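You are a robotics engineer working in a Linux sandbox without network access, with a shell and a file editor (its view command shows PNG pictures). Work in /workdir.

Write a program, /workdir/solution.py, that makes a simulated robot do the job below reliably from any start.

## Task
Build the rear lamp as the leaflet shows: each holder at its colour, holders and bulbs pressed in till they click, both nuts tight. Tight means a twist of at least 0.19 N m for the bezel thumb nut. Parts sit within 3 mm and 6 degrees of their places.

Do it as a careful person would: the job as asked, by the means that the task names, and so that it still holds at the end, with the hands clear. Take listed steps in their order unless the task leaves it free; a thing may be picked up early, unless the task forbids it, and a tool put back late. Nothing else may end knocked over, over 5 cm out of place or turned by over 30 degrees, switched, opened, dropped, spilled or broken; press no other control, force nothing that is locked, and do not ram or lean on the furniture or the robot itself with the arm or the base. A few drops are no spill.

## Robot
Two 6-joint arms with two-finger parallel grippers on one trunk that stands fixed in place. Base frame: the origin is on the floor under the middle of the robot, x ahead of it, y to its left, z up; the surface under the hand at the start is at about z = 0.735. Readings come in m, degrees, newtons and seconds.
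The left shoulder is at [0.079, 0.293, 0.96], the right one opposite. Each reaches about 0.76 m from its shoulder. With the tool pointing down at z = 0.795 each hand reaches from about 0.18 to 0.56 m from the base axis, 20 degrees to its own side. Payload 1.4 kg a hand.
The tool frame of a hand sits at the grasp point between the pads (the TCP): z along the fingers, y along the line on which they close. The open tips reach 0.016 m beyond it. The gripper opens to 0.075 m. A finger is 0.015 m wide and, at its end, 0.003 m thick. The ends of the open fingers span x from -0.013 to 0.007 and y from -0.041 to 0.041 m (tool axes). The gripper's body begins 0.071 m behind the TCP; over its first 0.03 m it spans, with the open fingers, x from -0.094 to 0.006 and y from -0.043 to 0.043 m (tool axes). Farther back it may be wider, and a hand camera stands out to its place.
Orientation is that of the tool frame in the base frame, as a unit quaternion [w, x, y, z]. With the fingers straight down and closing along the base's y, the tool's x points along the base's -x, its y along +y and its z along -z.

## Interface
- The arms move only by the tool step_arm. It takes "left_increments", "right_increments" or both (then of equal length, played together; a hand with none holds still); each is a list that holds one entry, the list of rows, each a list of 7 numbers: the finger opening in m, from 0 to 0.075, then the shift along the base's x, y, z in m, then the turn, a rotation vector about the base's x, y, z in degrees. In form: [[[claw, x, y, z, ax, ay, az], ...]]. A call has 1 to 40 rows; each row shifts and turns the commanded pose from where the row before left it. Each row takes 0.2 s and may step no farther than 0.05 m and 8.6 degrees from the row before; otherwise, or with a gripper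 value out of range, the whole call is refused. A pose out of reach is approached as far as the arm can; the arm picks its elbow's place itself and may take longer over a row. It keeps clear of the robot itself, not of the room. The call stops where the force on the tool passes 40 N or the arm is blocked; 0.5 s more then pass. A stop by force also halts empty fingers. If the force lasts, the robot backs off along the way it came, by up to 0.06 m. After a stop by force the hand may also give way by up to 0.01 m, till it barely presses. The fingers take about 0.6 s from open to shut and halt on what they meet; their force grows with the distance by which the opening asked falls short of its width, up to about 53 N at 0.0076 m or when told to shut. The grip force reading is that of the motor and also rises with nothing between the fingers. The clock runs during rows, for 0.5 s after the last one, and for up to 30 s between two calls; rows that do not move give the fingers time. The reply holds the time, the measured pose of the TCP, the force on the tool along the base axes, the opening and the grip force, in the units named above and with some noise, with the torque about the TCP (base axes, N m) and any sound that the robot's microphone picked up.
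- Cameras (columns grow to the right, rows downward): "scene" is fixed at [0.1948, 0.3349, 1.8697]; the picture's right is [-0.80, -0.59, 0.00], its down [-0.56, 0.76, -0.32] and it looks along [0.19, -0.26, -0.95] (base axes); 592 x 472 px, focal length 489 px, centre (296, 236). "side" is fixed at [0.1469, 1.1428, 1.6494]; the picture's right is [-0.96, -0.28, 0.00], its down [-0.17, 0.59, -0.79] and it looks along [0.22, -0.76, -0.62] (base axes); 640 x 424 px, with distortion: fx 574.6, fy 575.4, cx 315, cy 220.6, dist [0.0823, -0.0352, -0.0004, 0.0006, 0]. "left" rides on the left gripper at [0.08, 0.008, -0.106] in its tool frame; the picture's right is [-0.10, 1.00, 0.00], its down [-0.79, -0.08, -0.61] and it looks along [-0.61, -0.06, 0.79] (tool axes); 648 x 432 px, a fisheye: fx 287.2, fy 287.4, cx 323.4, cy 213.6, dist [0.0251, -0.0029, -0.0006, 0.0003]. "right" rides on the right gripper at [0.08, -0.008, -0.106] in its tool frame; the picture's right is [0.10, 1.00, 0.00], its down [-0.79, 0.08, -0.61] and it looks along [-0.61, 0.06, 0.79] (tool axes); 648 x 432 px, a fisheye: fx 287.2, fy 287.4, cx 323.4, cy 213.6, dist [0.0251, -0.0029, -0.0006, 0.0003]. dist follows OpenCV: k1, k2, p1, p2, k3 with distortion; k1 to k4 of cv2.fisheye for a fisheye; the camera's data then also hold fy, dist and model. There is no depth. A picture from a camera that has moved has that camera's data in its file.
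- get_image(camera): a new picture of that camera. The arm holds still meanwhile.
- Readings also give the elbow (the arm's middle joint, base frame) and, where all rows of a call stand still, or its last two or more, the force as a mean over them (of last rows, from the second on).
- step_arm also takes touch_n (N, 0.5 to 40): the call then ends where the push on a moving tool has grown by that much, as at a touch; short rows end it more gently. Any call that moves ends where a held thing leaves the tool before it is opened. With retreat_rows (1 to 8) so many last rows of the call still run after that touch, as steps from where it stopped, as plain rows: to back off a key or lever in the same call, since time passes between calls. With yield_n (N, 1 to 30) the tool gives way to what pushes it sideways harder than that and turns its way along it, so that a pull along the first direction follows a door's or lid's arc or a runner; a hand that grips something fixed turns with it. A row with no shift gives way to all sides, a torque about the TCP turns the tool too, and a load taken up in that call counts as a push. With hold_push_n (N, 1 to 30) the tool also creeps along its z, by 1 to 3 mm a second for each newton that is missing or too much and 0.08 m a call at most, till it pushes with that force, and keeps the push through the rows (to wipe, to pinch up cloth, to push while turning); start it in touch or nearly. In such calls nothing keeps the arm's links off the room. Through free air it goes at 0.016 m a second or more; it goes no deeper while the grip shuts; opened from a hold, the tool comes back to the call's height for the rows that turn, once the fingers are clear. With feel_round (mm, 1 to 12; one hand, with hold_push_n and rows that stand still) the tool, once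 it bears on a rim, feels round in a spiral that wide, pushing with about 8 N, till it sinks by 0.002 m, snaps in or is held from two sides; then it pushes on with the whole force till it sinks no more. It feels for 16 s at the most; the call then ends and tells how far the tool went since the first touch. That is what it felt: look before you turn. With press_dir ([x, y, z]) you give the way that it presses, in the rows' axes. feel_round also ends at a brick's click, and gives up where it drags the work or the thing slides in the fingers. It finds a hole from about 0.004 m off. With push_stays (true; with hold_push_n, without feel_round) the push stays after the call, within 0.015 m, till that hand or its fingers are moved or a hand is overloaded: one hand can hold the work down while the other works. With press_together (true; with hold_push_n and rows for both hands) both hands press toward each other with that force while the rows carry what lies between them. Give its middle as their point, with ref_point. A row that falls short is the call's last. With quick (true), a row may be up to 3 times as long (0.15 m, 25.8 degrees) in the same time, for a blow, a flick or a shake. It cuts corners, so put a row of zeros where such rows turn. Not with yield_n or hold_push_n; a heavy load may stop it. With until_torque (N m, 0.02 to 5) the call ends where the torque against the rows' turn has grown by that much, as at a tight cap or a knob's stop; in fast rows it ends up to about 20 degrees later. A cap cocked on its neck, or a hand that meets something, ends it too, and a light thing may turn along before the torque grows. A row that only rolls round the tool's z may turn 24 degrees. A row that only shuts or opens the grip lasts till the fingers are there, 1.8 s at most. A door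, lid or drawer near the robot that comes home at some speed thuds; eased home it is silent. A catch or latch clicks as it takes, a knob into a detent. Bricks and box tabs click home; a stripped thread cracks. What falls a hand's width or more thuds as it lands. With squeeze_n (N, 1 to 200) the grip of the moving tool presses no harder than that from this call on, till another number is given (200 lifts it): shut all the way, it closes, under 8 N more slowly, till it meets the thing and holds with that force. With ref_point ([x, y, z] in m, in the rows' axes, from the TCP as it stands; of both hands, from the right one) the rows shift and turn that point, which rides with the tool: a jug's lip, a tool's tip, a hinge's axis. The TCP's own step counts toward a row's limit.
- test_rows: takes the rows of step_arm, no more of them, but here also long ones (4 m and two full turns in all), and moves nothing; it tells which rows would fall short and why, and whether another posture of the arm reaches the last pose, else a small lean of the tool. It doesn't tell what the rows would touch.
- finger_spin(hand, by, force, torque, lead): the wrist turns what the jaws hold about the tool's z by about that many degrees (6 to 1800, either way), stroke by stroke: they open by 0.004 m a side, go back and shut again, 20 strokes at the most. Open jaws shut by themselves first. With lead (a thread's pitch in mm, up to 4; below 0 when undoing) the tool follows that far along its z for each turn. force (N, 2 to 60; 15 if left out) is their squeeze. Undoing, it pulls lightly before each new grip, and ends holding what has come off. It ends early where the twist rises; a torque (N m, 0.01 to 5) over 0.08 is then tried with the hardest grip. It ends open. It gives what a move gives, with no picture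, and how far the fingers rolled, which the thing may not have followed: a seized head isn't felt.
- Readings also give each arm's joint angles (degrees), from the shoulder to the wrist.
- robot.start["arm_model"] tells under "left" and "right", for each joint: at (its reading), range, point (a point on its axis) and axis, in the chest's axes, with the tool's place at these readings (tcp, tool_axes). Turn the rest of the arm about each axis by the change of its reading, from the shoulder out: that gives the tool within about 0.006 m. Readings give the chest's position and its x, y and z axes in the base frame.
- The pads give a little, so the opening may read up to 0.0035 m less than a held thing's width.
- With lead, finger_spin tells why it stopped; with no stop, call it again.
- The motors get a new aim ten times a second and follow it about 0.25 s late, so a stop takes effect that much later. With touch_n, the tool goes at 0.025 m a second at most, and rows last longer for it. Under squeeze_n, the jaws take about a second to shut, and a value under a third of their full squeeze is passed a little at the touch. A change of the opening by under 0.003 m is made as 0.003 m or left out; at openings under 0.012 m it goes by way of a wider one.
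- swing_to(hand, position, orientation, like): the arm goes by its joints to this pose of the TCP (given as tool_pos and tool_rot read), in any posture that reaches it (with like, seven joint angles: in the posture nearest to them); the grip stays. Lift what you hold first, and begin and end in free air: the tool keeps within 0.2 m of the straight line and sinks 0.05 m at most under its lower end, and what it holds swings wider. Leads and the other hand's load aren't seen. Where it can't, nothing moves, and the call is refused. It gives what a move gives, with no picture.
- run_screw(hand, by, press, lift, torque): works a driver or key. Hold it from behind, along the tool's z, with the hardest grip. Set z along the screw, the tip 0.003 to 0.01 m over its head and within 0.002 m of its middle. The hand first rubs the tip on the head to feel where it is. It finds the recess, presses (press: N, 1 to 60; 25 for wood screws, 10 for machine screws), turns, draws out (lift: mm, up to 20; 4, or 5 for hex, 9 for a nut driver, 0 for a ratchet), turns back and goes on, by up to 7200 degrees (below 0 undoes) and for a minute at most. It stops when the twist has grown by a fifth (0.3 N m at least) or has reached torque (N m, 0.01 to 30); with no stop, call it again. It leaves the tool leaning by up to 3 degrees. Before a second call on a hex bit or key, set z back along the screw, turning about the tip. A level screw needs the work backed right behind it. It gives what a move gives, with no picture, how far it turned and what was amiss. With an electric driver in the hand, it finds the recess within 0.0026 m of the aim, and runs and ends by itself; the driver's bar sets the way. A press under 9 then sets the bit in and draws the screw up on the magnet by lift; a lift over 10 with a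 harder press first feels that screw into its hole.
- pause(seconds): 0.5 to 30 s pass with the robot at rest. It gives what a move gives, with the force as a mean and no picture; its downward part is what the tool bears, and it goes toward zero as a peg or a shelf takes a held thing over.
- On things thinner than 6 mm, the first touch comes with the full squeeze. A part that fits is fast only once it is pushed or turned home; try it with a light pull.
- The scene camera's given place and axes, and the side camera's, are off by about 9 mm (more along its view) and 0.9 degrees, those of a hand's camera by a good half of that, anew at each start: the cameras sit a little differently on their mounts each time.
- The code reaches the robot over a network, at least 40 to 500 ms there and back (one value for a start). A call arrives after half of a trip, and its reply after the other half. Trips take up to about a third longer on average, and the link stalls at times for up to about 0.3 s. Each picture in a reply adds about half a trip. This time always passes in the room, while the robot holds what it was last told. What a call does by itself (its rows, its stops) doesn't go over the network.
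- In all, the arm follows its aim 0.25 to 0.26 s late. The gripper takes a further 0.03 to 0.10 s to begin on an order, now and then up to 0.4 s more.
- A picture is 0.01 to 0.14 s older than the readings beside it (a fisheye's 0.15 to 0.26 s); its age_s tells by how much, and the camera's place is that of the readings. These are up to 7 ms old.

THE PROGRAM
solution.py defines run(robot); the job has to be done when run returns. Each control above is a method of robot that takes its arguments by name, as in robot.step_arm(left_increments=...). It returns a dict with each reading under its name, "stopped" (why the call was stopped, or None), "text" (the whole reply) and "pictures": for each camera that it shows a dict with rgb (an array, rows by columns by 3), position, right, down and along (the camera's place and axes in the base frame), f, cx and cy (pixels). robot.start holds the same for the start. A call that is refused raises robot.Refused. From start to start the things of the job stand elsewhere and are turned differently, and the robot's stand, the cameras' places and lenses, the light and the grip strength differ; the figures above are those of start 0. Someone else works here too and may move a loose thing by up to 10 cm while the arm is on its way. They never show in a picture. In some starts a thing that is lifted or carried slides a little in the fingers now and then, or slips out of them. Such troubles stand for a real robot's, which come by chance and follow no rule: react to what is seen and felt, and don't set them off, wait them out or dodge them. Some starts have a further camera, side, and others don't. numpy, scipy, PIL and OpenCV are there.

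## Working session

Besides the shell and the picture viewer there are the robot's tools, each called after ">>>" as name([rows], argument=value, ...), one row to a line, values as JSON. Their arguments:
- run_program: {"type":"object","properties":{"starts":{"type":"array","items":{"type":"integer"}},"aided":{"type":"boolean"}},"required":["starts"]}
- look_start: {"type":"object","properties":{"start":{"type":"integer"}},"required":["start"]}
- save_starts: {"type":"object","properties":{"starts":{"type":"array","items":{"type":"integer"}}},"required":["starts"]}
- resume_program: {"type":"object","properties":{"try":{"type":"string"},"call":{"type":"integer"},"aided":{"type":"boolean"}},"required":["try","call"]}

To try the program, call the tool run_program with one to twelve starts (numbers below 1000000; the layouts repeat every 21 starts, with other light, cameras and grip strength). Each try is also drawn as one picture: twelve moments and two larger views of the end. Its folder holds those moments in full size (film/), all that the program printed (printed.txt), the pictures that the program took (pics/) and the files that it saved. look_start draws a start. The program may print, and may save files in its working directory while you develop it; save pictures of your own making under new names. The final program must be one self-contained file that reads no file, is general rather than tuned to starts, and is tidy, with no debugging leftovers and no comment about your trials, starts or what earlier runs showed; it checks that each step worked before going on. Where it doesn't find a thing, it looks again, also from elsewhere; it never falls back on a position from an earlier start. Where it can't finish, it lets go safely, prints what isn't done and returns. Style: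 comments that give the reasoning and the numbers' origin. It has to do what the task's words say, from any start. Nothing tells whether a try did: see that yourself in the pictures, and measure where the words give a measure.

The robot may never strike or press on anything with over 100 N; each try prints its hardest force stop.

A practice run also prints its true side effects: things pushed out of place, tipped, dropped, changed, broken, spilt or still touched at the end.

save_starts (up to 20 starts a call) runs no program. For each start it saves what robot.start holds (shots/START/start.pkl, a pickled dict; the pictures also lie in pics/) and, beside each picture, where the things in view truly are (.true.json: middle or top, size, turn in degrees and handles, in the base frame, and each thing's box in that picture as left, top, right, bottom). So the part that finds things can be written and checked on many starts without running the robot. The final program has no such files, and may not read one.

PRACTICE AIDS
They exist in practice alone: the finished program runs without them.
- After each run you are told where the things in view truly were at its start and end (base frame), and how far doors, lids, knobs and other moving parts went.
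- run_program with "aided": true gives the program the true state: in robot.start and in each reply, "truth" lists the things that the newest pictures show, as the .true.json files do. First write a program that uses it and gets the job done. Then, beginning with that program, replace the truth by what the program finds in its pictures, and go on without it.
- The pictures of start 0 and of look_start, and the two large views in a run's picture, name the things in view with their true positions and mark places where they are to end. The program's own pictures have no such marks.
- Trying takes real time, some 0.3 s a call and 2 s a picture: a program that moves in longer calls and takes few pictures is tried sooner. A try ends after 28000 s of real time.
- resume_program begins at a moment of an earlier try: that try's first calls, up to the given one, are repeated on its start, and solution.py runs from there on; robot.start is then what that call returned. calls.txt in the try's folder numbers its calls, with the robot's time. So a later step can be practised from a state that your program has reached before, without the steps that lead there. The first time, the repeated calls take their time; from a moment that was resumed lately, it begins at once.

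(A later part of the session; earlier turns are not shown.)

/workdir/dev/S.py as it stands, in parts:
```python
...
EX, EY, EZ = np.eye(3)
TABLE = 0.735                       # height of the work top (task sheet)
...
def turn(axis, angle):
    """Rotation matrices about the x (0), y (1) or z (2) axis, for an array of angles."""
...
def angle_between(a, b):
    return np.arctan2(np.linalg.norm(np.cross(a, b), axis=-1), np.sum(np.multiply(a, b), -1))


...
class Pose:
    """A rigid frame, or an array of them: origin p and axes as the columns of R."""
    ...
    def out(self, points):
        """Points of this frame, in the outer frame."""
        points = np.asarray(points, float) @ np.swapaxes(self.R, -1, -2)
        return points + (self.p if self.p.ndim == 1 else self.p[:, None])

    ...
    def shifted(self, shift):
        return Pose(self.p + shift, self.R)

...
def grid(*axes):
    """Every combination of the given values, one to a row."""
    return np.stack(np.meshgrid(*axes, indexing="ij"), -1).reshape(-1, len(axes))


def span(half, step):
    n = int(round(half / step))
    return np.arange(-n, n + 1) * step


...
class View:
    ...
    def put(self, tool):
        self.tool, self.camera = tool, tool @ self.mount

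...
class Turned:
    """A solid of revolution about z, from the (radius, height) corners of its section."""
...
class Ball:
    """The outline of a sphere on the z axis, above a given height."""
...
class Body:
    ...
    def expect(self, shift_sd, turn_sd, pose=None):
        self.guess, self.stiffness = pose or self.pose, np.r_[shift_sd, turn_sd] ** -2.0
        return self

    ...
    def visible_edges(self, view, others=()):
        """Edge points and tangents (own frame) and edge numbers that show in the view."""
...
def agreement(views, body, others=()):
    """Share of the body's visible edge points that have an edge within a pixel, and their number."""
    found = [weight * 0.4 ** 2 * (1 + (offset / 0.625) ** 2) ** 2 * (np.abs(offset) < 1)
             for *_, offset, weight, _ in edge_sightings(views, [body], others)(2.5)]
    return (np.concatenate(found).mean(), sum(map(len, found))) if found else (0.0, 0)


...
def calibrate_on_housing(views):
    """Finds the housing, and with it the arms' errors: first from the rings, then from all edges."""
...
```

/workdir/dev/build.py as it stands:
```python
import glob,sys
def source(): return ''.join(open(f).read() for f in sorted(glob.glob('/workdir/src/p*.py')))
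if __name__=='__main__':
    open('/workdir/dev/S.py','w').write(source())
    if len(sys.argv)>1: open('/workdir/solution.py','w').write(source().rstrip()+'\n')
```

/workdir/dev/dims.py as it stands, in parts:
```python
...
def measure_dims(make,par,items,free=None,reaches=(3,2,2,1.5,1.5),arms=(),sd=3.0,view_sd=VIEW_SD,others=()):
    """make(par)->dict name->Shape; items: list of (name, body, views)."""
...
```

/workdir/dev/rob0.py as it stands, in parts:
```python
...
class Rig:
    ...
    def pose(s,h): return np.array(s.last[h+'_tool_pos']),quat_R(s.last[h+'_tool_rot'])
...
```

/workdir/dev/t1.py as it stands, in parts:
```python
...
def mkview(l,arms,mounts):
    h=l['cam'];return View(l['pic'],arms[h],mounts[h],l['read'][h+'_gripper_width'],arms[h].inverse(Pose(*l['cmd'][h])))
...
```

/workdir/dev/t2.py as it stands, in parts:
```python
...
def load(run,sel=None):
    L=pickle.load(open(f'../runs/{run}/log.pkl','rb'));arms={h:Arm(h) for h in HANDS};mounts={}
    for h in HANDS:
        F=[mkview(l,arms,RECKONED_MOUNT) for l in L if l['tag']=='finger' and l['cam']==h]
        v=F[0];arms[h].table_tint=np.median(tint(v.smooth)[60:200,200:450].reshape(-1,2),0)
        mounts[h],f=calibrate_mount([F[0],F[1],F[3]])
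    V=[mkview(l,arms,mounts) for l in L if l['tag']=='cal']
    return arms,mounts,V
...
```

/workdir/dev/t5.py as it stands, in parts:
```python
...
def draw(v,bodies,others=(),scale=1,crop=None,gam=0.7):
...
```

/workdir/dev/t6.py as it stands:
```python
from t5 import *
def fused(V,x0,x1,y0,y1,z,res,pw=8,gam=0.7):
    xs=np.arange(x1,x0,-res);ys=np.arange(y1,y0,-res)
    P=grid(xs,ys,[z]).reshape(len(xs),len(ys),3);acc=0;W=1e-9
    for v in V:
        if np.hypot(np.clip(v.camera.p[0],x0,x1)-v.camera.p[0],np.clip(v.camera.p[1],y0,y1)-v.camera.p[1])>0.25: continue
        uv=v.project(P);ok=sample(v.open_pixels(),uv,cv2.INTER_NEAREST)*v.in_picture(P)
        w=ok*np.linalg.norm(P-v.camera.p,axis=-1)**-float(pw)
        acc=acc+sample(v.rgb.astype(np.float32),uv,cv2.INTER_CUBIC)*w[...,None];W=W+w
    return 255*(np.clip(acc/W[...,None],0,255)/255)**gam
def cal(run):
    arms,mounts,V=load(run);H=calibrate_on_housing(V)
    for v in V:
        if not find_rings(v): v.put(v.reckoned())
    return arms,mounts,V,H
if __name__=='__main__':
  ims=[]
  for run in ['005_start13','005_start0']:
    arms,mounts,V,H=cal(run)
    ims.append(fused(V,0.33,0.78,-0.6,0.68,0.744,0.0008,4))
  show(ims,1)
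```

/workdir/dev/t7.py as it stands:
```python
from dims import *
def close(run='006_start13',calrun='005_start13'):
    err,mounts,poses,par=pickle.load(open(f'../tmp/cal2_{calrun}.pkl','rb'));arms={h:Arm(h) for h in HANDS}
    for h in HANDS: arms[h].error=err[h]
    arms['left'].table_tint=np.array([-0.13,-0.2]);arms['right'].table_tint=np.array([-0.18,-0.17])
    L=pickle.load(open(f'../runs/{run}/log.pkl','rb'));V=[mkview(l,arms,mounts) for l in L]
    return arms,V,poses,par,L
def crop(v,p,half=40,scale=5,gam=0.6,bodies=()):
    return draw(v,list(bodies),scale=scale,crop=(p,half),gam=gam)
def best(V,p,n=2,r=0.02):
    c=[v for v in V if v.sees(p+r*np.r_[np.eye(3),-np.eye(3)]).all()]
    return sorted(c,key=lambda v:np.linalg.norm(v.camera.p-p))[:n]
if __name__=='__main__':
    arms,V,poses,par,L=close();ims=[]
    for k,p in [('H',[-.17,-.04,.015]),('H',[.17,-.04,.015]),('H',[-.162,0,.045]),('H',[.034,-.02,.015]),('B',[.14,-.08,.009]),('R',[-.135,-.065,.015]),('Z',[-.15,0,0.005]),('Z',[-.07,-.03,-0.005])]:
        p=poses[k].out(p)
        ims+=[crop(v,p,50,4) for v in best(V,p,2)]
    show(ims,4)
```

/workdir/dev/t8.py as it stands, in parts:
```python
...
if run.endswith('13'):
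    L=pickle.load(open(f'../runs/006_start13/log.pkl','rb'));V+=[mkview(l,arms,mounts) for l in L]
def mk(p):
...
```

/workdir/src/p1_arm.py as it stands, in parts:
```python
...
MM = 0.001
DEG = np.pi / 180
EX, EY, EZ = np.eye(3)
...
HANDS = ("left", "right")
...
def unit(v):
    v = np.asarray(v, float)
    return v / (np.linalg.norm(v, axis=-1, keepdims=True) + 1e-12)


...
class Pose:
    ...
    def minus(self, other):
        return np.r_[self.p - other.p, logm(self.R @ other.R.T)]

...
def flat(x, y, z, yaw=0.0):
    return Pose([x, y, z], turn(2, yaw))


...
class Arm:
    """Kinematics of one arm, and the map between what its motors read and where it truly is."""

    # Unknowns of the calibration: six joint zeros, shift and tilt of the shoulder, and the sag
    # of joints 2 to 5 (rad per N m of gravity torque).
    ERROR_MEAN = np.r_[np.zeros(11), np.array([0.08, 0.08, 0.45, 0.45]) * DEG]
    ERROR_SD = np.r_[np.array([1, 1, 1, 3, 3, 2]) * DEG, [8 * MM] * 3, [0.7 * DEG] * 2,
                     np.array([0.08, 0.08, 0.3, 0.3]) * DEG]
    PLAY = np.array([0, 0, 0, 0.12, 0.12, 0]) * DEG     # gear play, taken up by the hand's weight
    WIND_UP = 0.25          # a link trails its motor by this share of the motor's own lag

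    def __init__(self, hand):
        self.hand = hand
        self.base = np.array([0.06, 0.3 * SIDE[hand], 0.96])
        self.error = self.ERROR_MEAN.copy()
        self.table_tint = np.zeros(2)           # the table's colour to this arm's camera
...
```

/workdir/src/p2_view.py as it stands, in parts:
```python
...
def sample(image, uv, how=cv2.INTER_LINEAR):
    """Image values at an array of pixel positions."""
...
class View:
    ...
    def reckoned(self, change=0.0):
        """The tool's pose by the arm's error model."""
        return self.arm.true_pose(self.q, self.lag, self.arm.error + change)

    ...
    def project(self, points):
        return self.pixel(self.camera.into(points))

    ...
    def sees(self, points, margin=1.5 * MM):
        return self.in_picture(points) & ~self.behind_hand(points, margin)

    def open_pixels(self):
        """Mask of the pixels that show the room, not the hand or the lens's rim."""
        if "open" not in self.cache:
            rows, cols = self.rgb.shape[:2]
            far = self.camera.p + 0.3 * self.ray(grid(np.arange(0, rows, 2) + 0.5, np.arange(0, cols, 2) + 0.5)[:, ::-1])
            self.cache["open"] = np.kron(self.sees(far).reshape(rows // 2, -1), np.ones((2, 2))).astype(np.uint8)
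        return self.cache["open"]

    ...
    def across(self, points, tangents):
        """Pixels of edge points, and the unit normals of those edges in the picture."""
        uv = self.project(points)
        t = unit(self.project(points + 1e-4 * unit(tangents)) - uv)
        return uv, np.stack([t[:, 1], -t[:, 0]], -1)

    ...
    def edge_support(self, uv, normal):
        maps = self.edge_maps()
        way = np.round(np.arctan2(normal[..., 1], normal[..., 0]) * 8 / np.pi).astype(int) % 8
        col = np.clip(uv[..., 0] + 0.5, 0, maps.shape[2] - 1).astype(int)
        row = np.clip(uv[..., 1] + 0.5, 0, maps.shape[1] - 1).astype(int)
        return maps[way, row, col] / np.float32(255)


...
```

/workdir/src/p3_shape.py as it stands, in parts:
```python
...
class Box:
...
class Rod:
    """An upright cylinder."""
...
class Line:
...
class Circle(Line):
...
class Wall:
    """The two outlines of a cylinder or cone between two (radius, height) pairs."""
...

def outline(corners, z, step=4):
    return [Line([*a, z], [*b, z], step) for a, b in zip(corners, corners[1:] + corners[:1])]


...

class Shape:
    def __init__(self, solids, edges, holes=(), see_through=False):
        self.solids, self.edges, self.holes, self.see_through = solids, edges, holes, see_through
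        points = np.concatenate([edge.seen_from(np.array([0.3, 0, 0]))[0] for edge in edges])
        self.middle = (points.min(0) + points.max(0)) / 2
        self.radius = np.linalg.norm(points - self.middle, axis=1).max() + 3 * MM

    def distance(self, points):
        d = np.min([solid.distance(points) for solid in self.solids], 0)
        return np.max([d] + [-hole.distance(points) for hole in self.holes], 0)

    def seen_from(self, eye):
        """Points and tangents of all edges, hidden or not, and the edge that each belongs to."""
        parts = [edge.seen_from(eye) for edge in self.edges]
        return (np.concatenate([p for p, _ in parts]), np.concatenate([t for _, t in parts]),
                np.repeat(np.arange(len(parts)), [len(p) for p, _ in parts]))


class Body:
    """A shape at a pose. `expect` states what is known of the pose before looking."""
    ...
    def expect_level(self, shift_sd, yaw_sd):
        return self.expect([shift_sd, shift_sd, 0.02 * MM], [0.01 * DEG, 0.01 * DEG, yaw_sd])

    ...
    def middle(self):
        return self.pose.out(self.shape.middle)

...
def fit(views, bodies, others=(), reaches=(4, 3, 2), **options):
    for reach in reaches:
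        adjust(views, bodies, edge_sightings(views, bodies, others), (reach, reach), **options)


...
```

```bash
cd /workdir; cat > src/p4_parts.py <<'EOF'
# ----------------------------------------------------------------------------------------------
# The lamp's parts and the furniture of the job. All sizes were measured from hand-camera
# pictures; each frame has its origin on the underside, in the middle.
# ----------------------------------------------------------------------------------------------

SOCKETS = {"orange": -102, "red": -34, "blue": 34, "white": 102}      # along the housing
STUDS = (-162, 162)
DECK, POST_TOP, STUD_TOP = 20, 49, 77
BOARD_TOP = 9
RAILS = ((-52, 20), (0, 23))                                          # across the rack, and top
RACK_HOLES = (-114, -38, 38, 114)

HOUSING = Shape(
    [Box((-180, 180), (-48, 48), (0, DECK - 0.5))]
    + [Rod(r, (DECK - 1, top), x) for x in STUDS for r, top in ((9, POST_TOP), (3, STUD_TOP))],
    [Bevel(a, b, DECK, 1) for a, b in sides(corners((-180, 180), (-48, 48)))]
    + [Circle(r, DECK, x) for x in SOCKETS.values() for r in (16.9, 9.5)]
    + [line for x in SOCKETS.values() for line in outline(corners((x - 26, x + 26), (-45, -33)), DECK)]
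    + [Wall((r, low), (r, top), x) for x in STUDS for r, low, top in ((9, DECK, POST_TOP), (2.9, POST_TOP, STUD_TOP))]
    + [Circle(9, DECK, x) for x in STUDS],
    holes=[Rod(9, (8, 30), x) for x in SOCKETS.values()])

BOARD = Shape([Box((-149, 149), (-87.5, 87.5), (0, BOARD_TOP))],
              outline(corners((-149, 149), (-87.5, 87.5)), BOARD_TOP, 6))

RACK = Shape(
    [Box((-149.5, 149.5), (-79.5, 79.5), (0, BOARD_TOP))]
    + [Box((-140, 140), (y - 13.75, y + 13.75), (0, top)) for y, top in RAILS]
    + [Rod(2, (0, 17), x, 46) for x in (-38, 38)],
    outline(corners((-149.5, 149.5), (-79.5, 79.5)), BOARD_TOP, 6)
    + [line for y, top in RAILS for line in outline(corners((-140, 140), (y - 13.75, y + 13.75)), top, 8)]
    + [Circle(8.9, top, x, y) for x in RACK_HOLES for y, top in RAILS],
    holes=[Rod(8.9, (BOARD_TOP, 40), x, y) for x in RACK_HOLES for y, _ in RAILS])

BEZEL = Shape(
    [Box((-132, 132), (-33, 33), (0, 5)), Box((-176, 176), (-14, 14), (0, 5))],
    outline(corners((-132, 132), (-33, 33)), 5, 5)
    + [Line([side * a, b, 5], [side * c, d, 5]) for side in (-1, 1)
       for a, b, c, d in ((134, -14, 176, -14), (176, -14, 176, 14), (176, 14, 134, 14))]
    + [Circle(26.4, 5, x) for x in SOCKETS.values()] + [Circle(3.75, 5, x) for x in STUDS],
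    holes=[Rod(26.4, (-9, 14), x) for x in SOCKETS.values()] + [Rod(3.75, (-9, 14), x) for x in STUDS])


EOF
python3 - <<'EOF'
p='/workdir/src/p3_shape.py';s=open(p).read()
a=s.index('def outline(');b=s.index('class Shape:')
s=s[:a]+'''class Bevel:
    """A chamfered top edge: its upper crease shows from outside, its lower one from across the top."""

    def __init__(self, a, b, z, size):
        self.corner, self.out = np.r_[a, z] * MM, np.cross(unit(np.r_[np.subtract(b, a), 0]), EZ)
        self.near = Line(np.r_[a, z] - size * self.out, np.r_[b, z] - size * self.out, 6)
        self.far = Line(np.r_[a, z - size], np.r_[b, z - size], 6)

    def seen_from(self, eye):
        return (self.near if (eye - self.corner) @ self.out > 0 else self.far).seen_from(eye)


def corners(xs, ys):
    return [(xs[0], ys[0]), (xs[1], ys[0]), (xs[1], ys[1]), (xs[0], ys[1])]


def sides(points):
    return zip(points, points[1:] + points[:1])


def outline(points, z, step=4):
    return [Line([*a, z], [*b, z], step) for a, b in sides(points)]


'''+s[b:]
open(p,'w').write(s)
p='/workdir/src/p1_arm.py';s=open(p).read()
s=s.replace("ERROR_MEAN = np.r_[np.zeros(11), np.array([0.08, 0.08, 0.45, 0.45]) * DEG]","ERROR_MEAN = np.r_[0, 0.5, np.zeros(8), -1.0, 0.05, 0.04, 0.25, 0.27] * DEG")
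s=s.replace("np.array([0.08, 0.08, 0.3, 0.3]) * DEG]","np.array([0.04, 0.04, 0.2, 0.15]) * DEG]")
open(p,'w').write(s)
EOF
cd dev; python3 build.py; cat > t9.py <<'EOF'
from t6 import *
from t7 import crop,best
def all13():
    arms,mounts,V=load('005_start13');H=calibrate_on_housing(V)
    err,_,poses,par=pickle.load(open(f'../tmp/cal2_005_start13.pkl','rb'))
    L=pickle.load(open(f'../runs/006_start13/log.pkl','rb'));V+=[mkview(l,arms,mounts) for l in L]
    for v in V: v.put(v.reckoned())
    B=[H,Body(BOARD,poses['B']).expect_level(.01,.1),Body(RACK,poses['R']).expect_level(.01,.1),Body(BEZEL,flat(*poses['Z'].p[:2],0.759,poses['Z'].yaw)).expect_level(.01,.1)]
    fit(V,B,arms=list(arms.values()),reaches=(6,4,3,2))
    for h in HANDS: print(h,arms[h].error/sc)
    print('res',(np.array([v.tool.minus(v.reckoned()) for v in V])/s6).std(0))
    for v in V: v.cache={}
    pickle.dump((arms,V,B,L[0]['read']['truth']),open('../tmp/all13.pkl','wb'))
if __name__=='__main__':
    all13()
    arms,V,B,_=pickle.load(open('../tmp/all13.pkl','rb'))
    import json
    T=json.load(open('/workdir/shots/13/pics/000_scene.true.json'))['things']
    for t in T: print(t['name'],t['centre'],t['size'],t['yaw'],t['tilt'],t['foot_top_z'])
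    print(B[0].pose.p,B[0].pose.yaw/DEG)
EOF
python3 t9.py
```

```text
left [-0.28  0.64  0.01  1.42  2.95 -0.25  2.26 -0.72 -1.95 -0.18 -1.21  0.05  0.04  0.18  0.23]
right [ 0.89  0.33  0.95 -3.29  1.2   2.39 -4.51 -0.61  2.64 -0.22 -1.18  0.03  0.03  0.09  0.21]
res [1.14 0.93 0.73 0.18 0.14 0.26]
rear lamp housing [0.511, 0.08, 0.771] [0.36, 0.096, 0.072] -88.0 0 [0.735, 0.807]
reflector cup [0.487, 0.586, 0.756] [0.051, 0.051, 0.026] -88.0 20 [0.735, 0.777]
amber lens [0.584, 0.468, 0.763] [0.058, 0.058, 0.038] -180.0 0 [0.744, 0.782]
reflector cup [0.504, 0.504, 0.757] [0.051, 0.051, 0.026] -114.0 0 [0.744, 0.77]
red lens [0.677, 0.423, 0.754] [0.058, 0.058, 0.038] -106.0 0 [0.735, 0.773]
reflector cup [0.496, 0.392, 0.757] [0.051, 0.051, 0.026] 180.0 0 [0.744, 0.77]
red lens [0.582, 0.598, 0.76] [0.058, 0.058, 0.038] 1.0 12 [0.735, 0.784]
reflector cup [0.496, 0.316, 0.757] [0.051, 0.051, 0.026] 180.0 0 [0.744, 0.77]
clear lens [0.584, 0.392, 0.763] [0.058, 0.058, 0.038] -180.0 0 [0.744, 0.782]
lamp bezel [0.631, 0.093, 0.761] [0.352, 0.066, 0.005] -87.0 0 [0.759, 0.764]
orange bulb holder [0.468, -0.123, 0.746] [0.023, 0.023, 0.03] 56.0 90 [0.732, 0.76]
amber flasher bulb [0.564, -0.292, 0.754] [0.026, 0.024, 0.047] 157.0 81 [0.739, 0.77]
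red bulb holder [0.43, -0.304, 0.747] [0.023, 0.023, 0.03] -128.0 90 [0.733, 0.76]
clear signal bulb [0.509, -0.462, 0.749] [0.026, 0.024, 0.047] 19.0 100 [0.728, 0.77]
blue bulb holder [0.386, -0.413, 0.747] [0.023, 0.023, 0.03] -22.0 90 [0.73, 0.763]
clear signal bulb [0.571, -0.371, 0.754] [0.026, 0.024, 0.047] 2.0 81 [0.739, 0.77]
[0.51 0.09 0.74] -86.79281360875584
```

```bash
cd /workdir/dev; python3 - <<'EOF'
s=open('t9.py').read()
s=s.replace("    fit(V,B,arms=list(arms.values()),reaches=(6,4,3,2))\n","""    for VV,r in ((V[:60],(6,4)),(V[:60],(3,2)),(V,(4,3,2))):
        for v in V: v.put(v.reckoned())
        fit(VV,B,arms=list(arms.values()),reaches=r)
        R=np.array([v.tool.minus(v.reckoned()) for v in VV])/s6;print('res',R.std(0),[(i,R[i]) for i in np.nonzero(np.abs(R[:,:3]).max(1)>2)[0]])
""")
s=s.replace("    for t in T: print","    for t in T[:0]: print")
s+='''    ims=[];off=B[0].pose.p-np.r_[T[0]['centre'][:2],TABLE];Rz=turn(2,B[0].pose.yaw-T[0]['yaw']*DEG)
    W=lambda c:B[0].pose.p+Rz@(np.array(c)-np.r_[T[0]['centre'][:2],TABLE])
    for i in (10,12,11,15,13):
        p=W(T[i]['centre']);ims+=[crop(v,p,45,4,0.75) for v in best(V,p,4)]
    show(ims,4)
'''
open('t9.py','w').write(s)
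EOF
python3 t9.py
```

```text
res [1.01 0.71 0.68 0.17 0.18 0.22] [(np.int64(0), array([ 0.09, -2.37, -0.08,  0.42,  0.26,  0.37])), (np.int64(19), array([ 2.18,  0.95, -1.14,  0.02,  0.38,  0.27])), (np.int64(31), array([-0.28,  0.32, -3.07,  0.41, -0.52, -0.26])), (np.int64(46), array([ 2.61, -1.1 ,  0.1 ,  0.11,  0.44,  0.41])), (np.int64(57), array([-2.65,  0.44,  0.3 , -0.02, -0.06, -0.09]))]
res [0.82 0.51 0.44 0.12 0.12 0.15] [(np.int64(38), array([ 2.81,  0.66,  0.16, -0.36,  0.44,  0.42]))]
res [0.84 1.11 0.71 0.14 0.12 0.22] [(np.int64(61), array([-2.11,  0.37, -0.13,  0.01, -0.01,  0.03])), (np.int64(82), array([-2.03, -1.45,  0.15,  0.06, -0.09, -0.13])), (np.int64(95), array([ 0.31,  5.89, -2.31, -0.04, -0.03,  0.82])), (np.int64(101), array([ 1.44,  1.43, -2.1 ,  0.04,  0.17,  0.22])), (np.int64(107), array([ 1.3 ,  6.23, -3.46, -0.05,  0.2 ,  0.8 ])), (np.int64(116), array([ 2.56,  2.78, -2.83,  0.69,  0.08,  1.06])), (np.int64(119), array([ 0.38,  3.58, -2.32,  0.46,  0.05,  0.72]))]
left [-0.2   0.31  0.36  1.25  2.94 -0.27  2.62 -1.54 -1.58 -0.16 -1.15  0.06  0.03  0.17  0.21]
right [ 0.75  0.23  1.08 -3.59  1.17  2.53 -5.81  0.    3.2  -0.06 -1.28  0.06  0.04  0.1   0.26]
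res [0.84 1.11 0.71 0.14 0.12 0.22]
[0.51 0.09 0.74] -86.71803204491624
```

View /workdir/tmp/m.png

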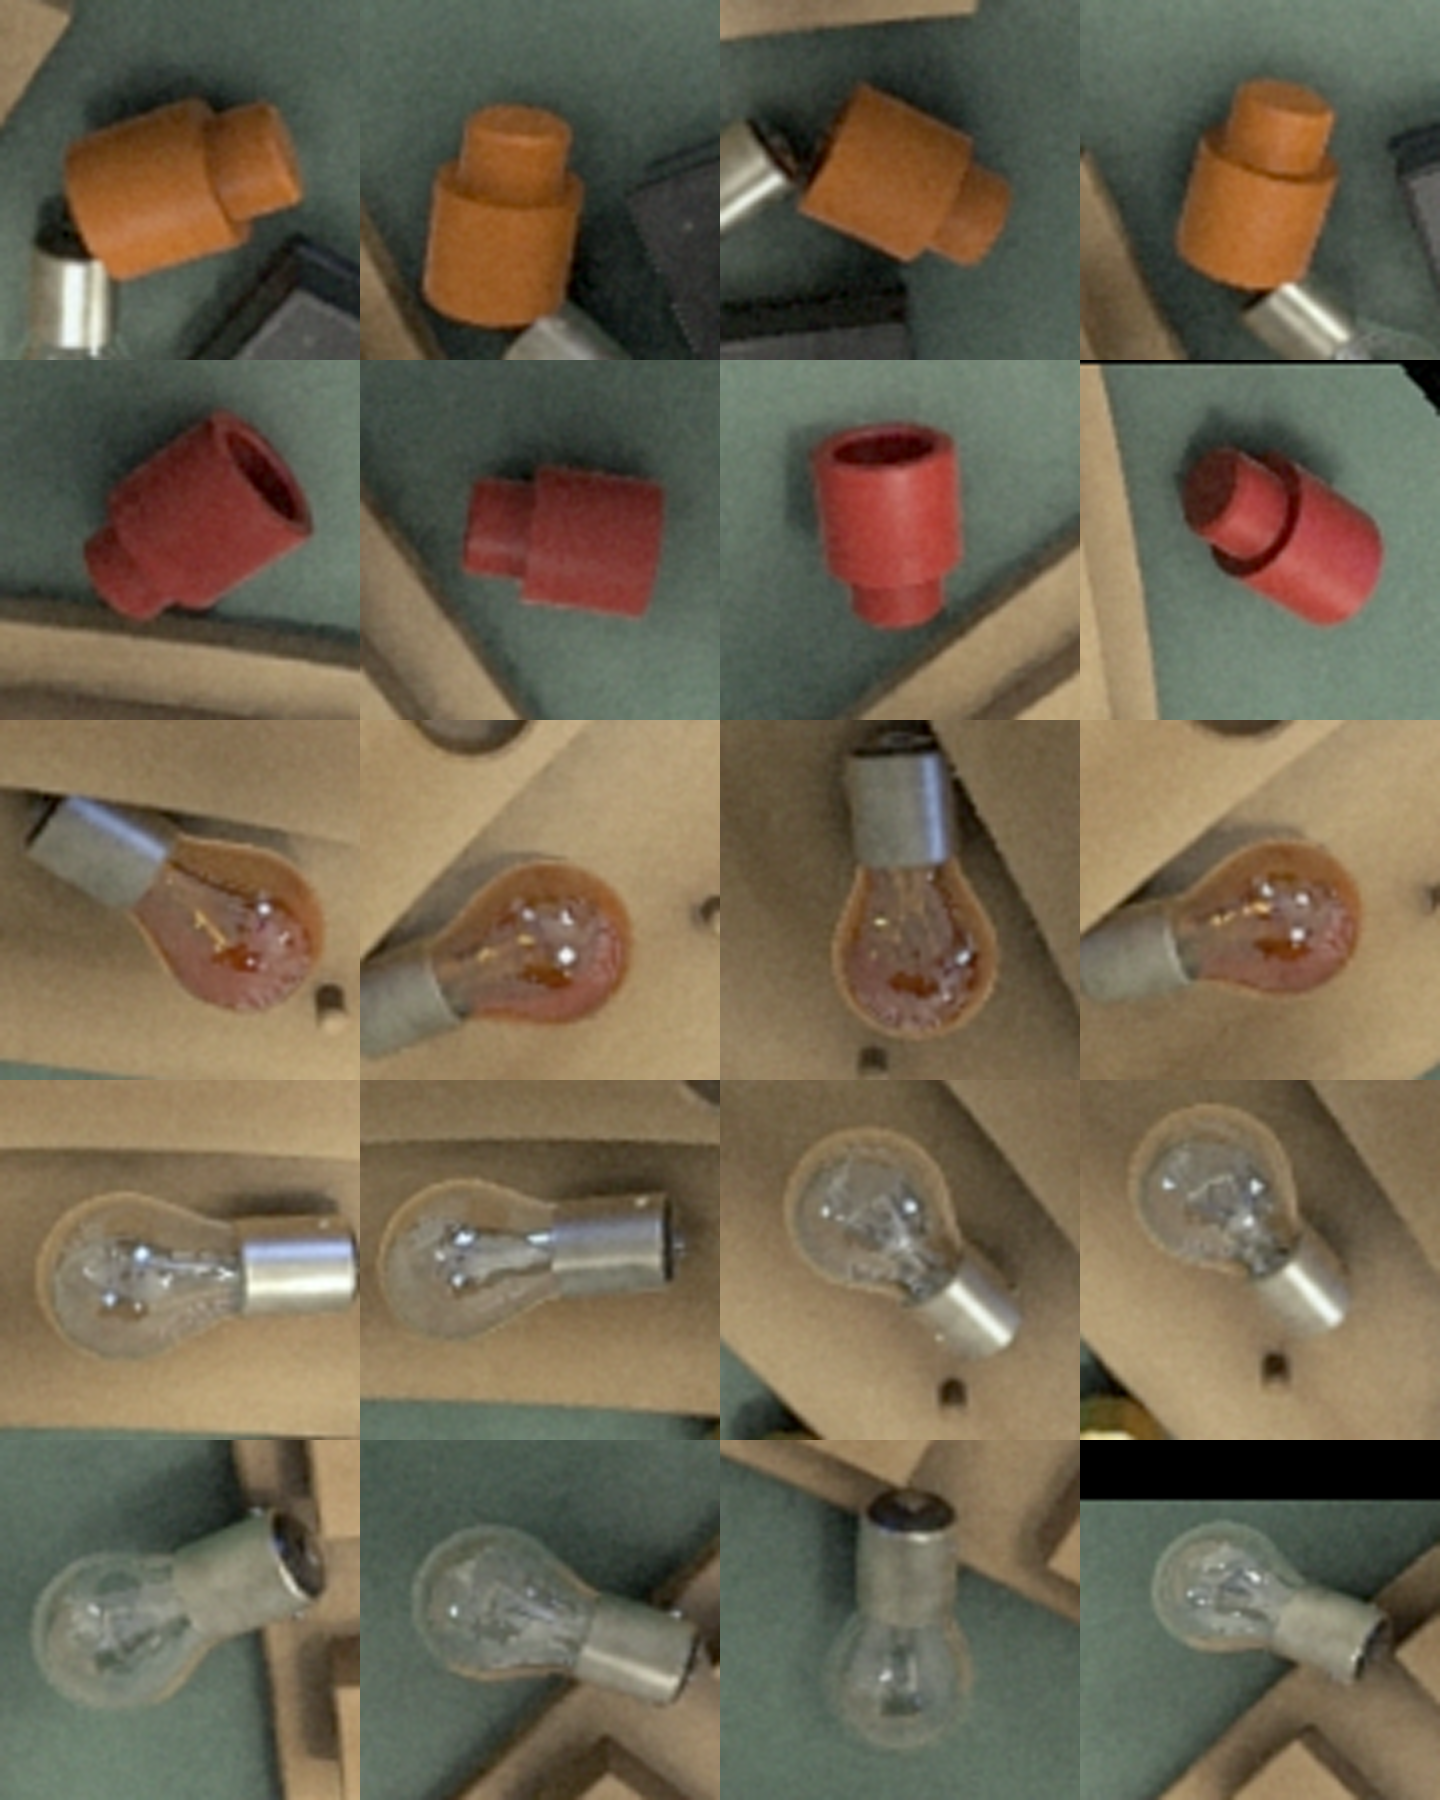

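```bash
cd /workdir; cat >> src/p5_find.py <<'EOF'
def search_flat(views, shape, foot, xs, ys, yaws):
    """The level pose within these bounds whose top edges are best borne out by the pictures.
    The pictures' edges are gathered in a map for each height, over which the shape is slid."""
    cell = 2 * MM
    local, tangents, _ = shape.seen_from(EZ)
    level = np.abs(tangents[:, 2]) < 0.1
    local, tangents = local[level][::2], tangents[level][::2]
    heights, layer = np.unique(np.round(local[:, 2] / (3 * MM)), return_inverse=True)
    pad = int(shape.radius / cell) + 2
    nx, ny = int(np.ptp(xs) / cell) + 1, int(np.ptp(ys) / cell) + 1
    plane = grid(xs[0] + cell * np.arange(-pad, nx + pad), ys[0] + cell * np.arange(-pad, ny + pad), [foot])
    maps, weight = np.zeros((len(heights), 8, len(plane)), np.float32), np.full((len(heights), 1, len(plane)), 0.5)
    for view in views:
        near = np.nonzero(np.linalg.norm(plane - view.camera.p, axis=1) < 0.36)[0]
        for k in range(len(heights)):
            points = plane[near] + EZ * local[layer == k, 2].mean()
            uv = view.project(points)
            shown = sample(view.open_pixels(), uv, cv2.INTER_NEAREST) > 0
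            points, uv = points[shown], uv[shown]
            dx, dy = view.project(points + EX * MM) - uv, view.project(points + EY * MM) - uv
            for way, angle in enumerate(np.arange(8) * np.pi / 8):
                maps[k, way, near[shown]] += view.edge_support(uv, (dx * np.cos(angle) + dy * np.sin(angle))[:, ::-1] * [1, -1])
            weight[k, 0, near[shown]] += 1
    maps = np.float32(maps / weight).reshape(len(heights), 8, nx + 2 * pad, ny + 2 * pad)
    found = []
    for yaw in yaws:
        steps = np.round(local @ turn(2, yaw).T / cell).astype(int) + pad
        ways = np.round((np.arctan2(tangents[:, 1], tangents[:, 0]) + yaw) * 8 / np.pi).astype(int) % 8
        score = sum(maps[k, way, i:i + nx, j:j + ny] for k, way, (i, j, _) in zip(layer, ways, steps))
        i, j = np.unravel_index(score.argmax(), score.shape)
        found.append((score[i, j], flat(xs[0] + i * cell, ys[0] + j * cell, foot, yaw)))
    return Body(shape, max(found, key=lambda f: f[0])[1]).expect_level(5 * MM, 2 * DEG)


EOF
python3 - <<'EOF'
p='/workdir/src/p2_view.py';s=open(p).read()
s=s.replace('''            self.cache["open"] = np.kron(self.sees(far).reshape(rows // 2, -1), np.ones((2, 2))).astype(np.uint8)''','''            self.cache["open"] = np.kron(self.sees(far).reshape(rows // 2, -1), np.ones((2, 2))).astype(np.uint8)''')
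open(p,'w').write(s)
EOF
cd dev; python3 build.py; python3 - <<'EOF'
s=open('t9.py').read()
a=s.index("    B=[H,");b=s.index("    for VV,r")
s=s[:a]+"""    t=time.time();ac=-np.pi/2+span(20*DEG,0.7*DEG);S=V[:60:2]
    B=[H,search_flat(S,BOARD,TABLE,(0.4,0.62),(0.2,0.55),ac),search_flat(S,RACK,TABLE,(0.4,0.62),(-0.55,-0.2),np.r_[ac,ac+np.pi]),search_flat(S,BEZEL,0.759,(0.5,0.72),(-0.2,0.2),ac)]
    print(time.time()-t,[(b.pose.p*1000,b.pose.yaw/DEG) for b in B])
"""+s[b:]
s=s.replace("((V[:60],(6,4)),(V[:60],(3,2)),(V,(4,3,2)))","((V[:60],(3,2)),(V,(3,2)))")
s=s.replace("for i in (10,12,11,15,13)","for i in (7,1,2,8,6)").replace("crop(v,p,45,4,0.75)","crop(v,p,72,2.5,0.75)")
open('t9.py','w').write(s)
EOF
python3 t9.py
```

```text
2.2768192291259766 [(array([510.8 ,  87.79, 735.  ]), np.float64(-86.79984359641215)), (array([534., 438., 735.]), np.float64(-89.3)), (array([ 540., -292.,  735.]), np.float64(-89.3)), (array([632., 102., 759.]), np.float64(-85.80000000000001))]
res [0.51 0.54 0.38 0.1  0.1  0.11] []
res [0.51 0.64 0.47 0.09 0.1  0.12] [(np.int64(107), array([ 0.55,  2.25, -0.13, -0.2 , -0.04,  0.35]))]
left [ 0.01  0.17  0.17  1.5   2.89 -0.43  4.41 -2.45 -2.64 -0.1  -1.15  0.06  0.03  0.15  0.22]
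right [ 0.56  0.25  0.54 -3.06  1.2   2.69 -4.42  1.65  1.11 -0.12 -1.24  0.05  0.04  0.13  0.25]
res [0.51 0.64 0.47 0.09 0.1  0.12]
[0.51 0.09 0.74] -86.71890197450263
```

View /workdir/tmp/m.png

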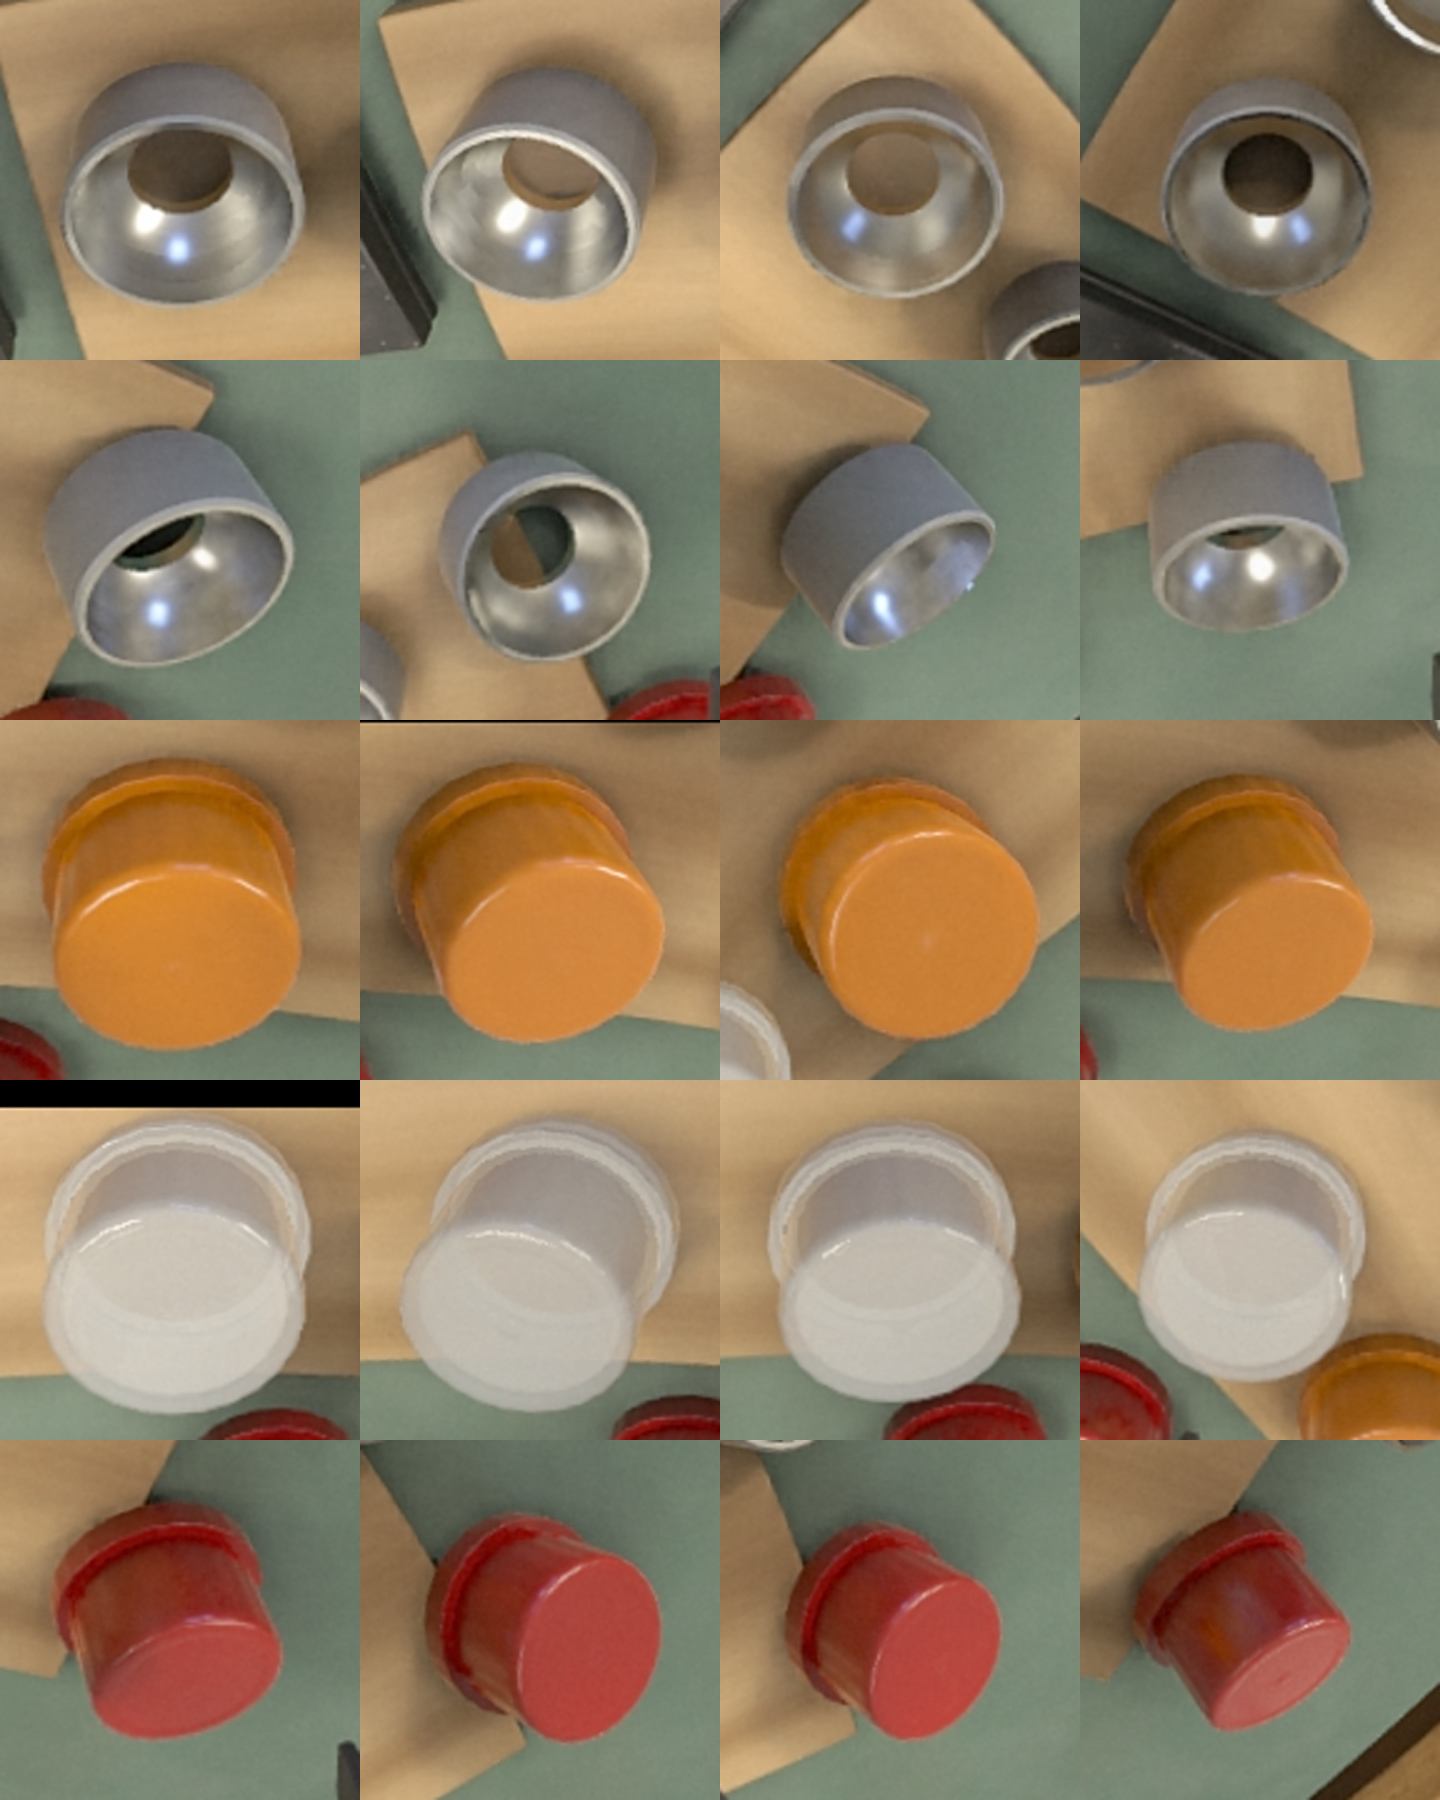

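```bash
cd /workdir; cat >> src/p5_find.py <<'EOF'
def support(views, body, shifts, others=()):
    """How well the pictures' edges bear out the body, at each of these shifts from its pose."""
    total, count = np.zeros(len(shifts)), 0
    for view in views:
        local, tangents, _ = body.visible_edges(view, others)
        points = body.pose.out(local)
        normal = view.across(points, tangents @ body.pose.R.T)[1]
        total += view.edge_support(view.project(points + shifts[:, None]), normal).sum(1)
        count += len(points)
    return total / (count + 20)


EOF
cd dev; python3 build.py; cat > dims2.py <<'EOF'
from dims import *
from t7 import crop,best
import json
arms,V,B,_=pickle.load(open('../tmp/all13.pkl','rb'))
T=json.load(open('/workdir/shots/13/pics/000_scene.true.json'))['things']
Rz=turn(2,B[0].pose.yaw-T[0]['yaw']*DEG);W=lambda c:B[0].pose.p+Rz@(np.array(c)-np.r_[T[0]['centre'][:2],TABLE])
cache={}
def TT(sec):
    k=tuple(np.round(np.ravel(sec),2))
    if k not in cache: cache[k]=Turned(sec)
    return cache[k]
def parts(p):
    S={}
    a,b,c,d,e=p['hs'],p['hz'],p['hr'],p['ht'],p['hi']
    S['holder']=Shape([TT([(0,0),(a,0),(a,b),(c,b),(c,d),(e,d),(e,15),(0,15)])],[Circle(a-.3,0.3),Wall((a,0),(a,b)),Circle(c,b),Wall((c,b),(c,d)),Circle(c,d),Circle(e,d)])
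    r,z0,z1,R,zc,n=p['br'],p['b0'],p['b1'],p['gr'],p['gz'],p['nr'];al=np.radians(np.linspace(-22,90,9));arc=[(R*np.cos(x),zc+R*np.sin(x)) for x in al]
    S['bulb']=Shape([TT([(0,z0),(r,z0),(r,z1),(n,z1),*arc])],[Circle(r,z0),Wall((r,z0),(r,z1)),Circle(r,z1),Wall((n,z1+2),arc[0]),Ball(R,zc,arc[0][1])])
    r,h,i,o,z=p['cr'],p['ch'],p['ci'],p['co'],p['cz']
    S['cup']=Shape([TT([(o,0),(r,0),(r,h),(i,h),(19,12),(o,z)])],[Circle(p['cb'],0.3),Wall((r,0),(r,h)),Circle(r,h-.3),Circle(i,h),Circle(o,z)])
    r,z,a,b,h=p['lr'],p['lz'],p['la'],p['lb'],p['lh']
    S['lens']=Shape([TT([(0,0),(r,0),(r,z),(a,z),(b,h),(0,h)])],[Circle(r,0),Circle(r,z),Wall((r,0),(r,z)),Wall((a,z),(b,h-1)),Circle(p['lt'],h)])
    r,h,i=p['ur'],p['uh'],p['ui']
    S['nut']=Shape([TT([(i,0),(r,0),(r,h),(i,h)])],[Circle(r,0),Circle(r,h),Wall((r,0),(r,h)),Circle(i,h)])
    return S
P=dict(hs=7.8,hz=10,hr=11.5,ht=30,hi=8.3,br=7.5,b0=2,b1=18,gr=12.2,gz=35,nr=7.6,cr=25.3,cb=25,ch=26,ci=23.3,co=12.3,cz=3,lr=29,lz=8,la=25.5,lb=25,lh=37.4,lt=24.5,ur=11,uh=12,ui=3.2)
P={k:v+1e-3 for k,v in P.items()};S=parts(P);items=[]
T+=[dict(name='nut',centre=[0.623,-0.257,0.741],tilt=0,w=1),dict(name='nut',centre=[0.623,-0.329,0.741],tilt=0,w=1)]
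for t in T:
    k=[k for k in S if k in t['name'].split()[-1]]
    if not k: continue
    k=k[0];c=W(t['centre']) if 'w' not in t else np.array(t['centre'])+[0.006,0,0];vs=best(V,c,7,0.015);bs=[];half={'holder':15,'bulb':23.5,'cup':13,'lens':19,'nut':6}[k]*MM
    sh=grid(*[span(10*MM if 'w' in t else 3*MM,1.5*MM)]*2,[0])
    for hd in (np.arange(0,360,10)*DEG if t['tilt'] else [0]):
        R=turn(2,hd)@turn(1,t['tilt']*DEG);b=Body(S[k],Pose(c-R[:,2]*half,R));s=support(vs[:4],b,sh,B);bs.append((s.max(),b.pose.shifted(sh[s.argmax()])))
    s,pose=max(bs,key=lambda x:x[0]);b=Body(S[k],pose).expect([2*MM]*3,[3*DEG]*3)
    if not t['tilt']: b.expect_level(3*MM,1*DEG)
    items.append((k,b,vs));print(t['name'],round(s,2),end='; ')
print()
items+=[(k,b,V) for k,b in zip('HBRZ',B)]
for b in B: b.expect_level(.001,.01)
mk=lambda p:{**parts(p),**dict(zip('HBRZ',(HOUSING,BOARD,RACK,BEZEL)))}
par,st=measure_dims(mk,P,items,reaches=(3,2.5,2,2,1.5,1.5),sd=1.0)
for (k,e),a in sorted(st.items()):
    if len(k)>1: print(k,e,len(a),np.percentile(a[:,0],[10,30,50,70,90]),np.percentile(a[:,1],[25,50,75]))
ims=[]
for k,b,vs in items[:-4]:
    ims+=[draw(v,[b],[x[1] for x in items],scale=200/(70 if k in('cup','lens') else 45),crop=(b.middle,70 if k in('cup','lens') else 45)) for v in vs[:1]]
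    print(k,(b.pose.out(EZ*{'holder':15,'bulb':23.5,'cup':13,'lens':19,'nut':6}[k]*MM))*1000,round(angle_between(b.pose.axis,EZ)/DEG,1),np.round(agreement(vs,b,B),2))
show(ims,4)
pickle.dump(items[:-4],open('../tmp/items13.pkl','wb'))
EOF
time python3 dims2.py
```

```text
reflector cup 0.62; amber lens 0.6; reflector cup 0.65; red lens 0.68; reflector cup 0.67; red lens 0.57; reflector cup 0.68; clear lens 0.62; orange bulb holder 0.41; amber flasher bulb 0.3; red bulb holder 0.46; clear signal bulb 0.44; blue bulb holder 0.43; clear signal bulb 0.35; nut 0.22; nut 0.27; 
hs=7.85(0.05)  hz=10.22(0.06)  hr=11.34(0.04)  ht=30.05(0.06)  hi=8.62(0.20)  br=7.37(0.05)  b0=1.97(0.52)  b1=18.03(0.52)  gr=12.12(0.06)  gz=34.89(0.52)  nr=7.21(0.22)  cr=25.22(0.03)  cb=25.19(0.05)  ch=25.96(0.06)  ci=22.87(0.04)  co=11.98(0.05)  cz=6.01(0.09)  lr=28.92(0.04)  lz=8.57(0.08)  la=25.70(0.06)  lb=25.06(0.05)  lh=37.19(0.07)  lt=24.45(0.04)  ur=11.01(0.07)  uh=12.33(0.17)  ui=3.10(0.11)
bulb 0 280 [-1.88 -0.92 -0.32  0.1   0.84] [0.01 0.05 0.18]
bulb 1 321 [-1.67 -0.9  -0.16  0.24  1.02] [0.02 0.06 0.12]
bulb 2 215 [-1.93 -0.92 -0.22  0.24  1.  ] [0.02 0.05 0.11]
bulb 3 122 [-1.7  -0.67 -0.12  0.17  1.05] [0.03 0.06 0.11]
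bulb 4 451 [-1.59 -0.5   0.01  0.42  1.04] [0.02 0.06 0.1 ]
cup 0 490 [-0.79 -0.27 -0.03  0.28  0.89] [0.05 0.07 0.12]
cup 1 607 [-1.   -0.37 -0.06  0.29  1.16] [0.05 0.09 0.14]
cup 2 1022 [-0.99 -0.35 -0.02  0.4   1.04] [0.09 0.15 0.22]
cup 3 1034 [-1.28 -0.2   0.01  0.2   0.59] [0.12 0.21 0.34]
cup 4 570 [-0.85 -0.4  -0.15  0.08  0.44] [0.1  0.2  0.27]
holder 0 275 [-1.52 -0.61 -0.15  0.25  0.7 ] [0.05 0.09 0.13]
holder 1 202 [-1.   -0.33 -0.14  0.07  0.59] [0.05 0.09 0.13]
holder 2 391 [-1.06 -0.32 -0.05  0.13  0.54] [0.03 0.06 0.1 ]
holder 3 378 [-0.81 -0.36 -0.2  -0.01  0.29] [0.06 0.09 0.13]
holder 4 435 [-1.   -0.29 -0.06  0.15  0.64] [0.05 0.09 0.14]
holder 5 214 [-1.68 -0.98 -0.44 -0.    0.87] [0.04 0.1  0.15]
lens 0 507 [-1.   -0.16  0.03  0.27  0.78] [0.04 0.07 0.1 ]
lens 1 674 [-0.71 -0.33 -0.14  0.03  0.55] [0.07 0.09 0.12]
lens 2 224 [-0.56 -0.15  0.04  0.23  0.75] [0.08 0.1  0.12]
lens 3 699 [-1.   -0.33 -0.01  0.28  0.89] [0.05 0.08 0.11]
lens 4 1086 [-1.   -0.25 -0.04  0.1   0.49] [0.08 0.12 0.14]
nut 0 198 [-2.   -1.37 -0.4   0.23  1.11] [0.   0.04 0.14]
nut 1 378 [-2.   -1.33 -0.62  0.14  1.  ] [0.   0.02 0.1 ]
nut 2 168 [-1.72 -1.   -0.1   0.6   1.28] [0.01 0.03 0.12]
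nut 3 168 [-2.   -1.   -0.22  0.35  1.23] [0.01 0.11 0.25]
cup [479.18 592.38 756.09] 19.2 [  0.77 929.  ]
lens [578.27 476.5  763.11] 0.0 [  0.8 814. ]
cup [497.68 511.34 757.11] 0.0 [  0.79 975.  ]
lens [672.03 432.85 754.11] 0.0 [  0.88 790.  ]
cup [491.53 399.2  757.11] 0.0 [   0.76 1019.  ]
lens [574.13 605.89 760.15] 11.5 [  0.78 799.  ]
cup [492.48 323.42 757.1 ] 0.0 [   0.82 1015.  ]
lens [579.34 400.57 763.1 ] 0.0 [  0.71 803.  ]
holder [ 471.11 -115.28  746.16] 90.2 [  0.72 615.  ]
bulb [ 570.1  -283.22  754.44] 80.2 [  0.5 449. ]
holder [ 435.27 -297.39  747.05] 90.2 [  0.66 645.  ]
bulb [ 517.5  -454.24  749.3 ] 100.0 [  0.54 502.  ]
holder [ 392.75 -407.22  746.69] 89.4 [  0.79 644.  ]
bulb [ 577.31 -362.88  754.97] 81.5 [  0.45 455.  ]
nut [ 637.69 -252.84  741.  ] 0.0 [  0.3 460. ]
nut [ 637.97 -327.68  741.  ] 0.0 [  0.33 452.  ]
real	0m19.671s
user	0m20.131s
sys	0m1.272s
```

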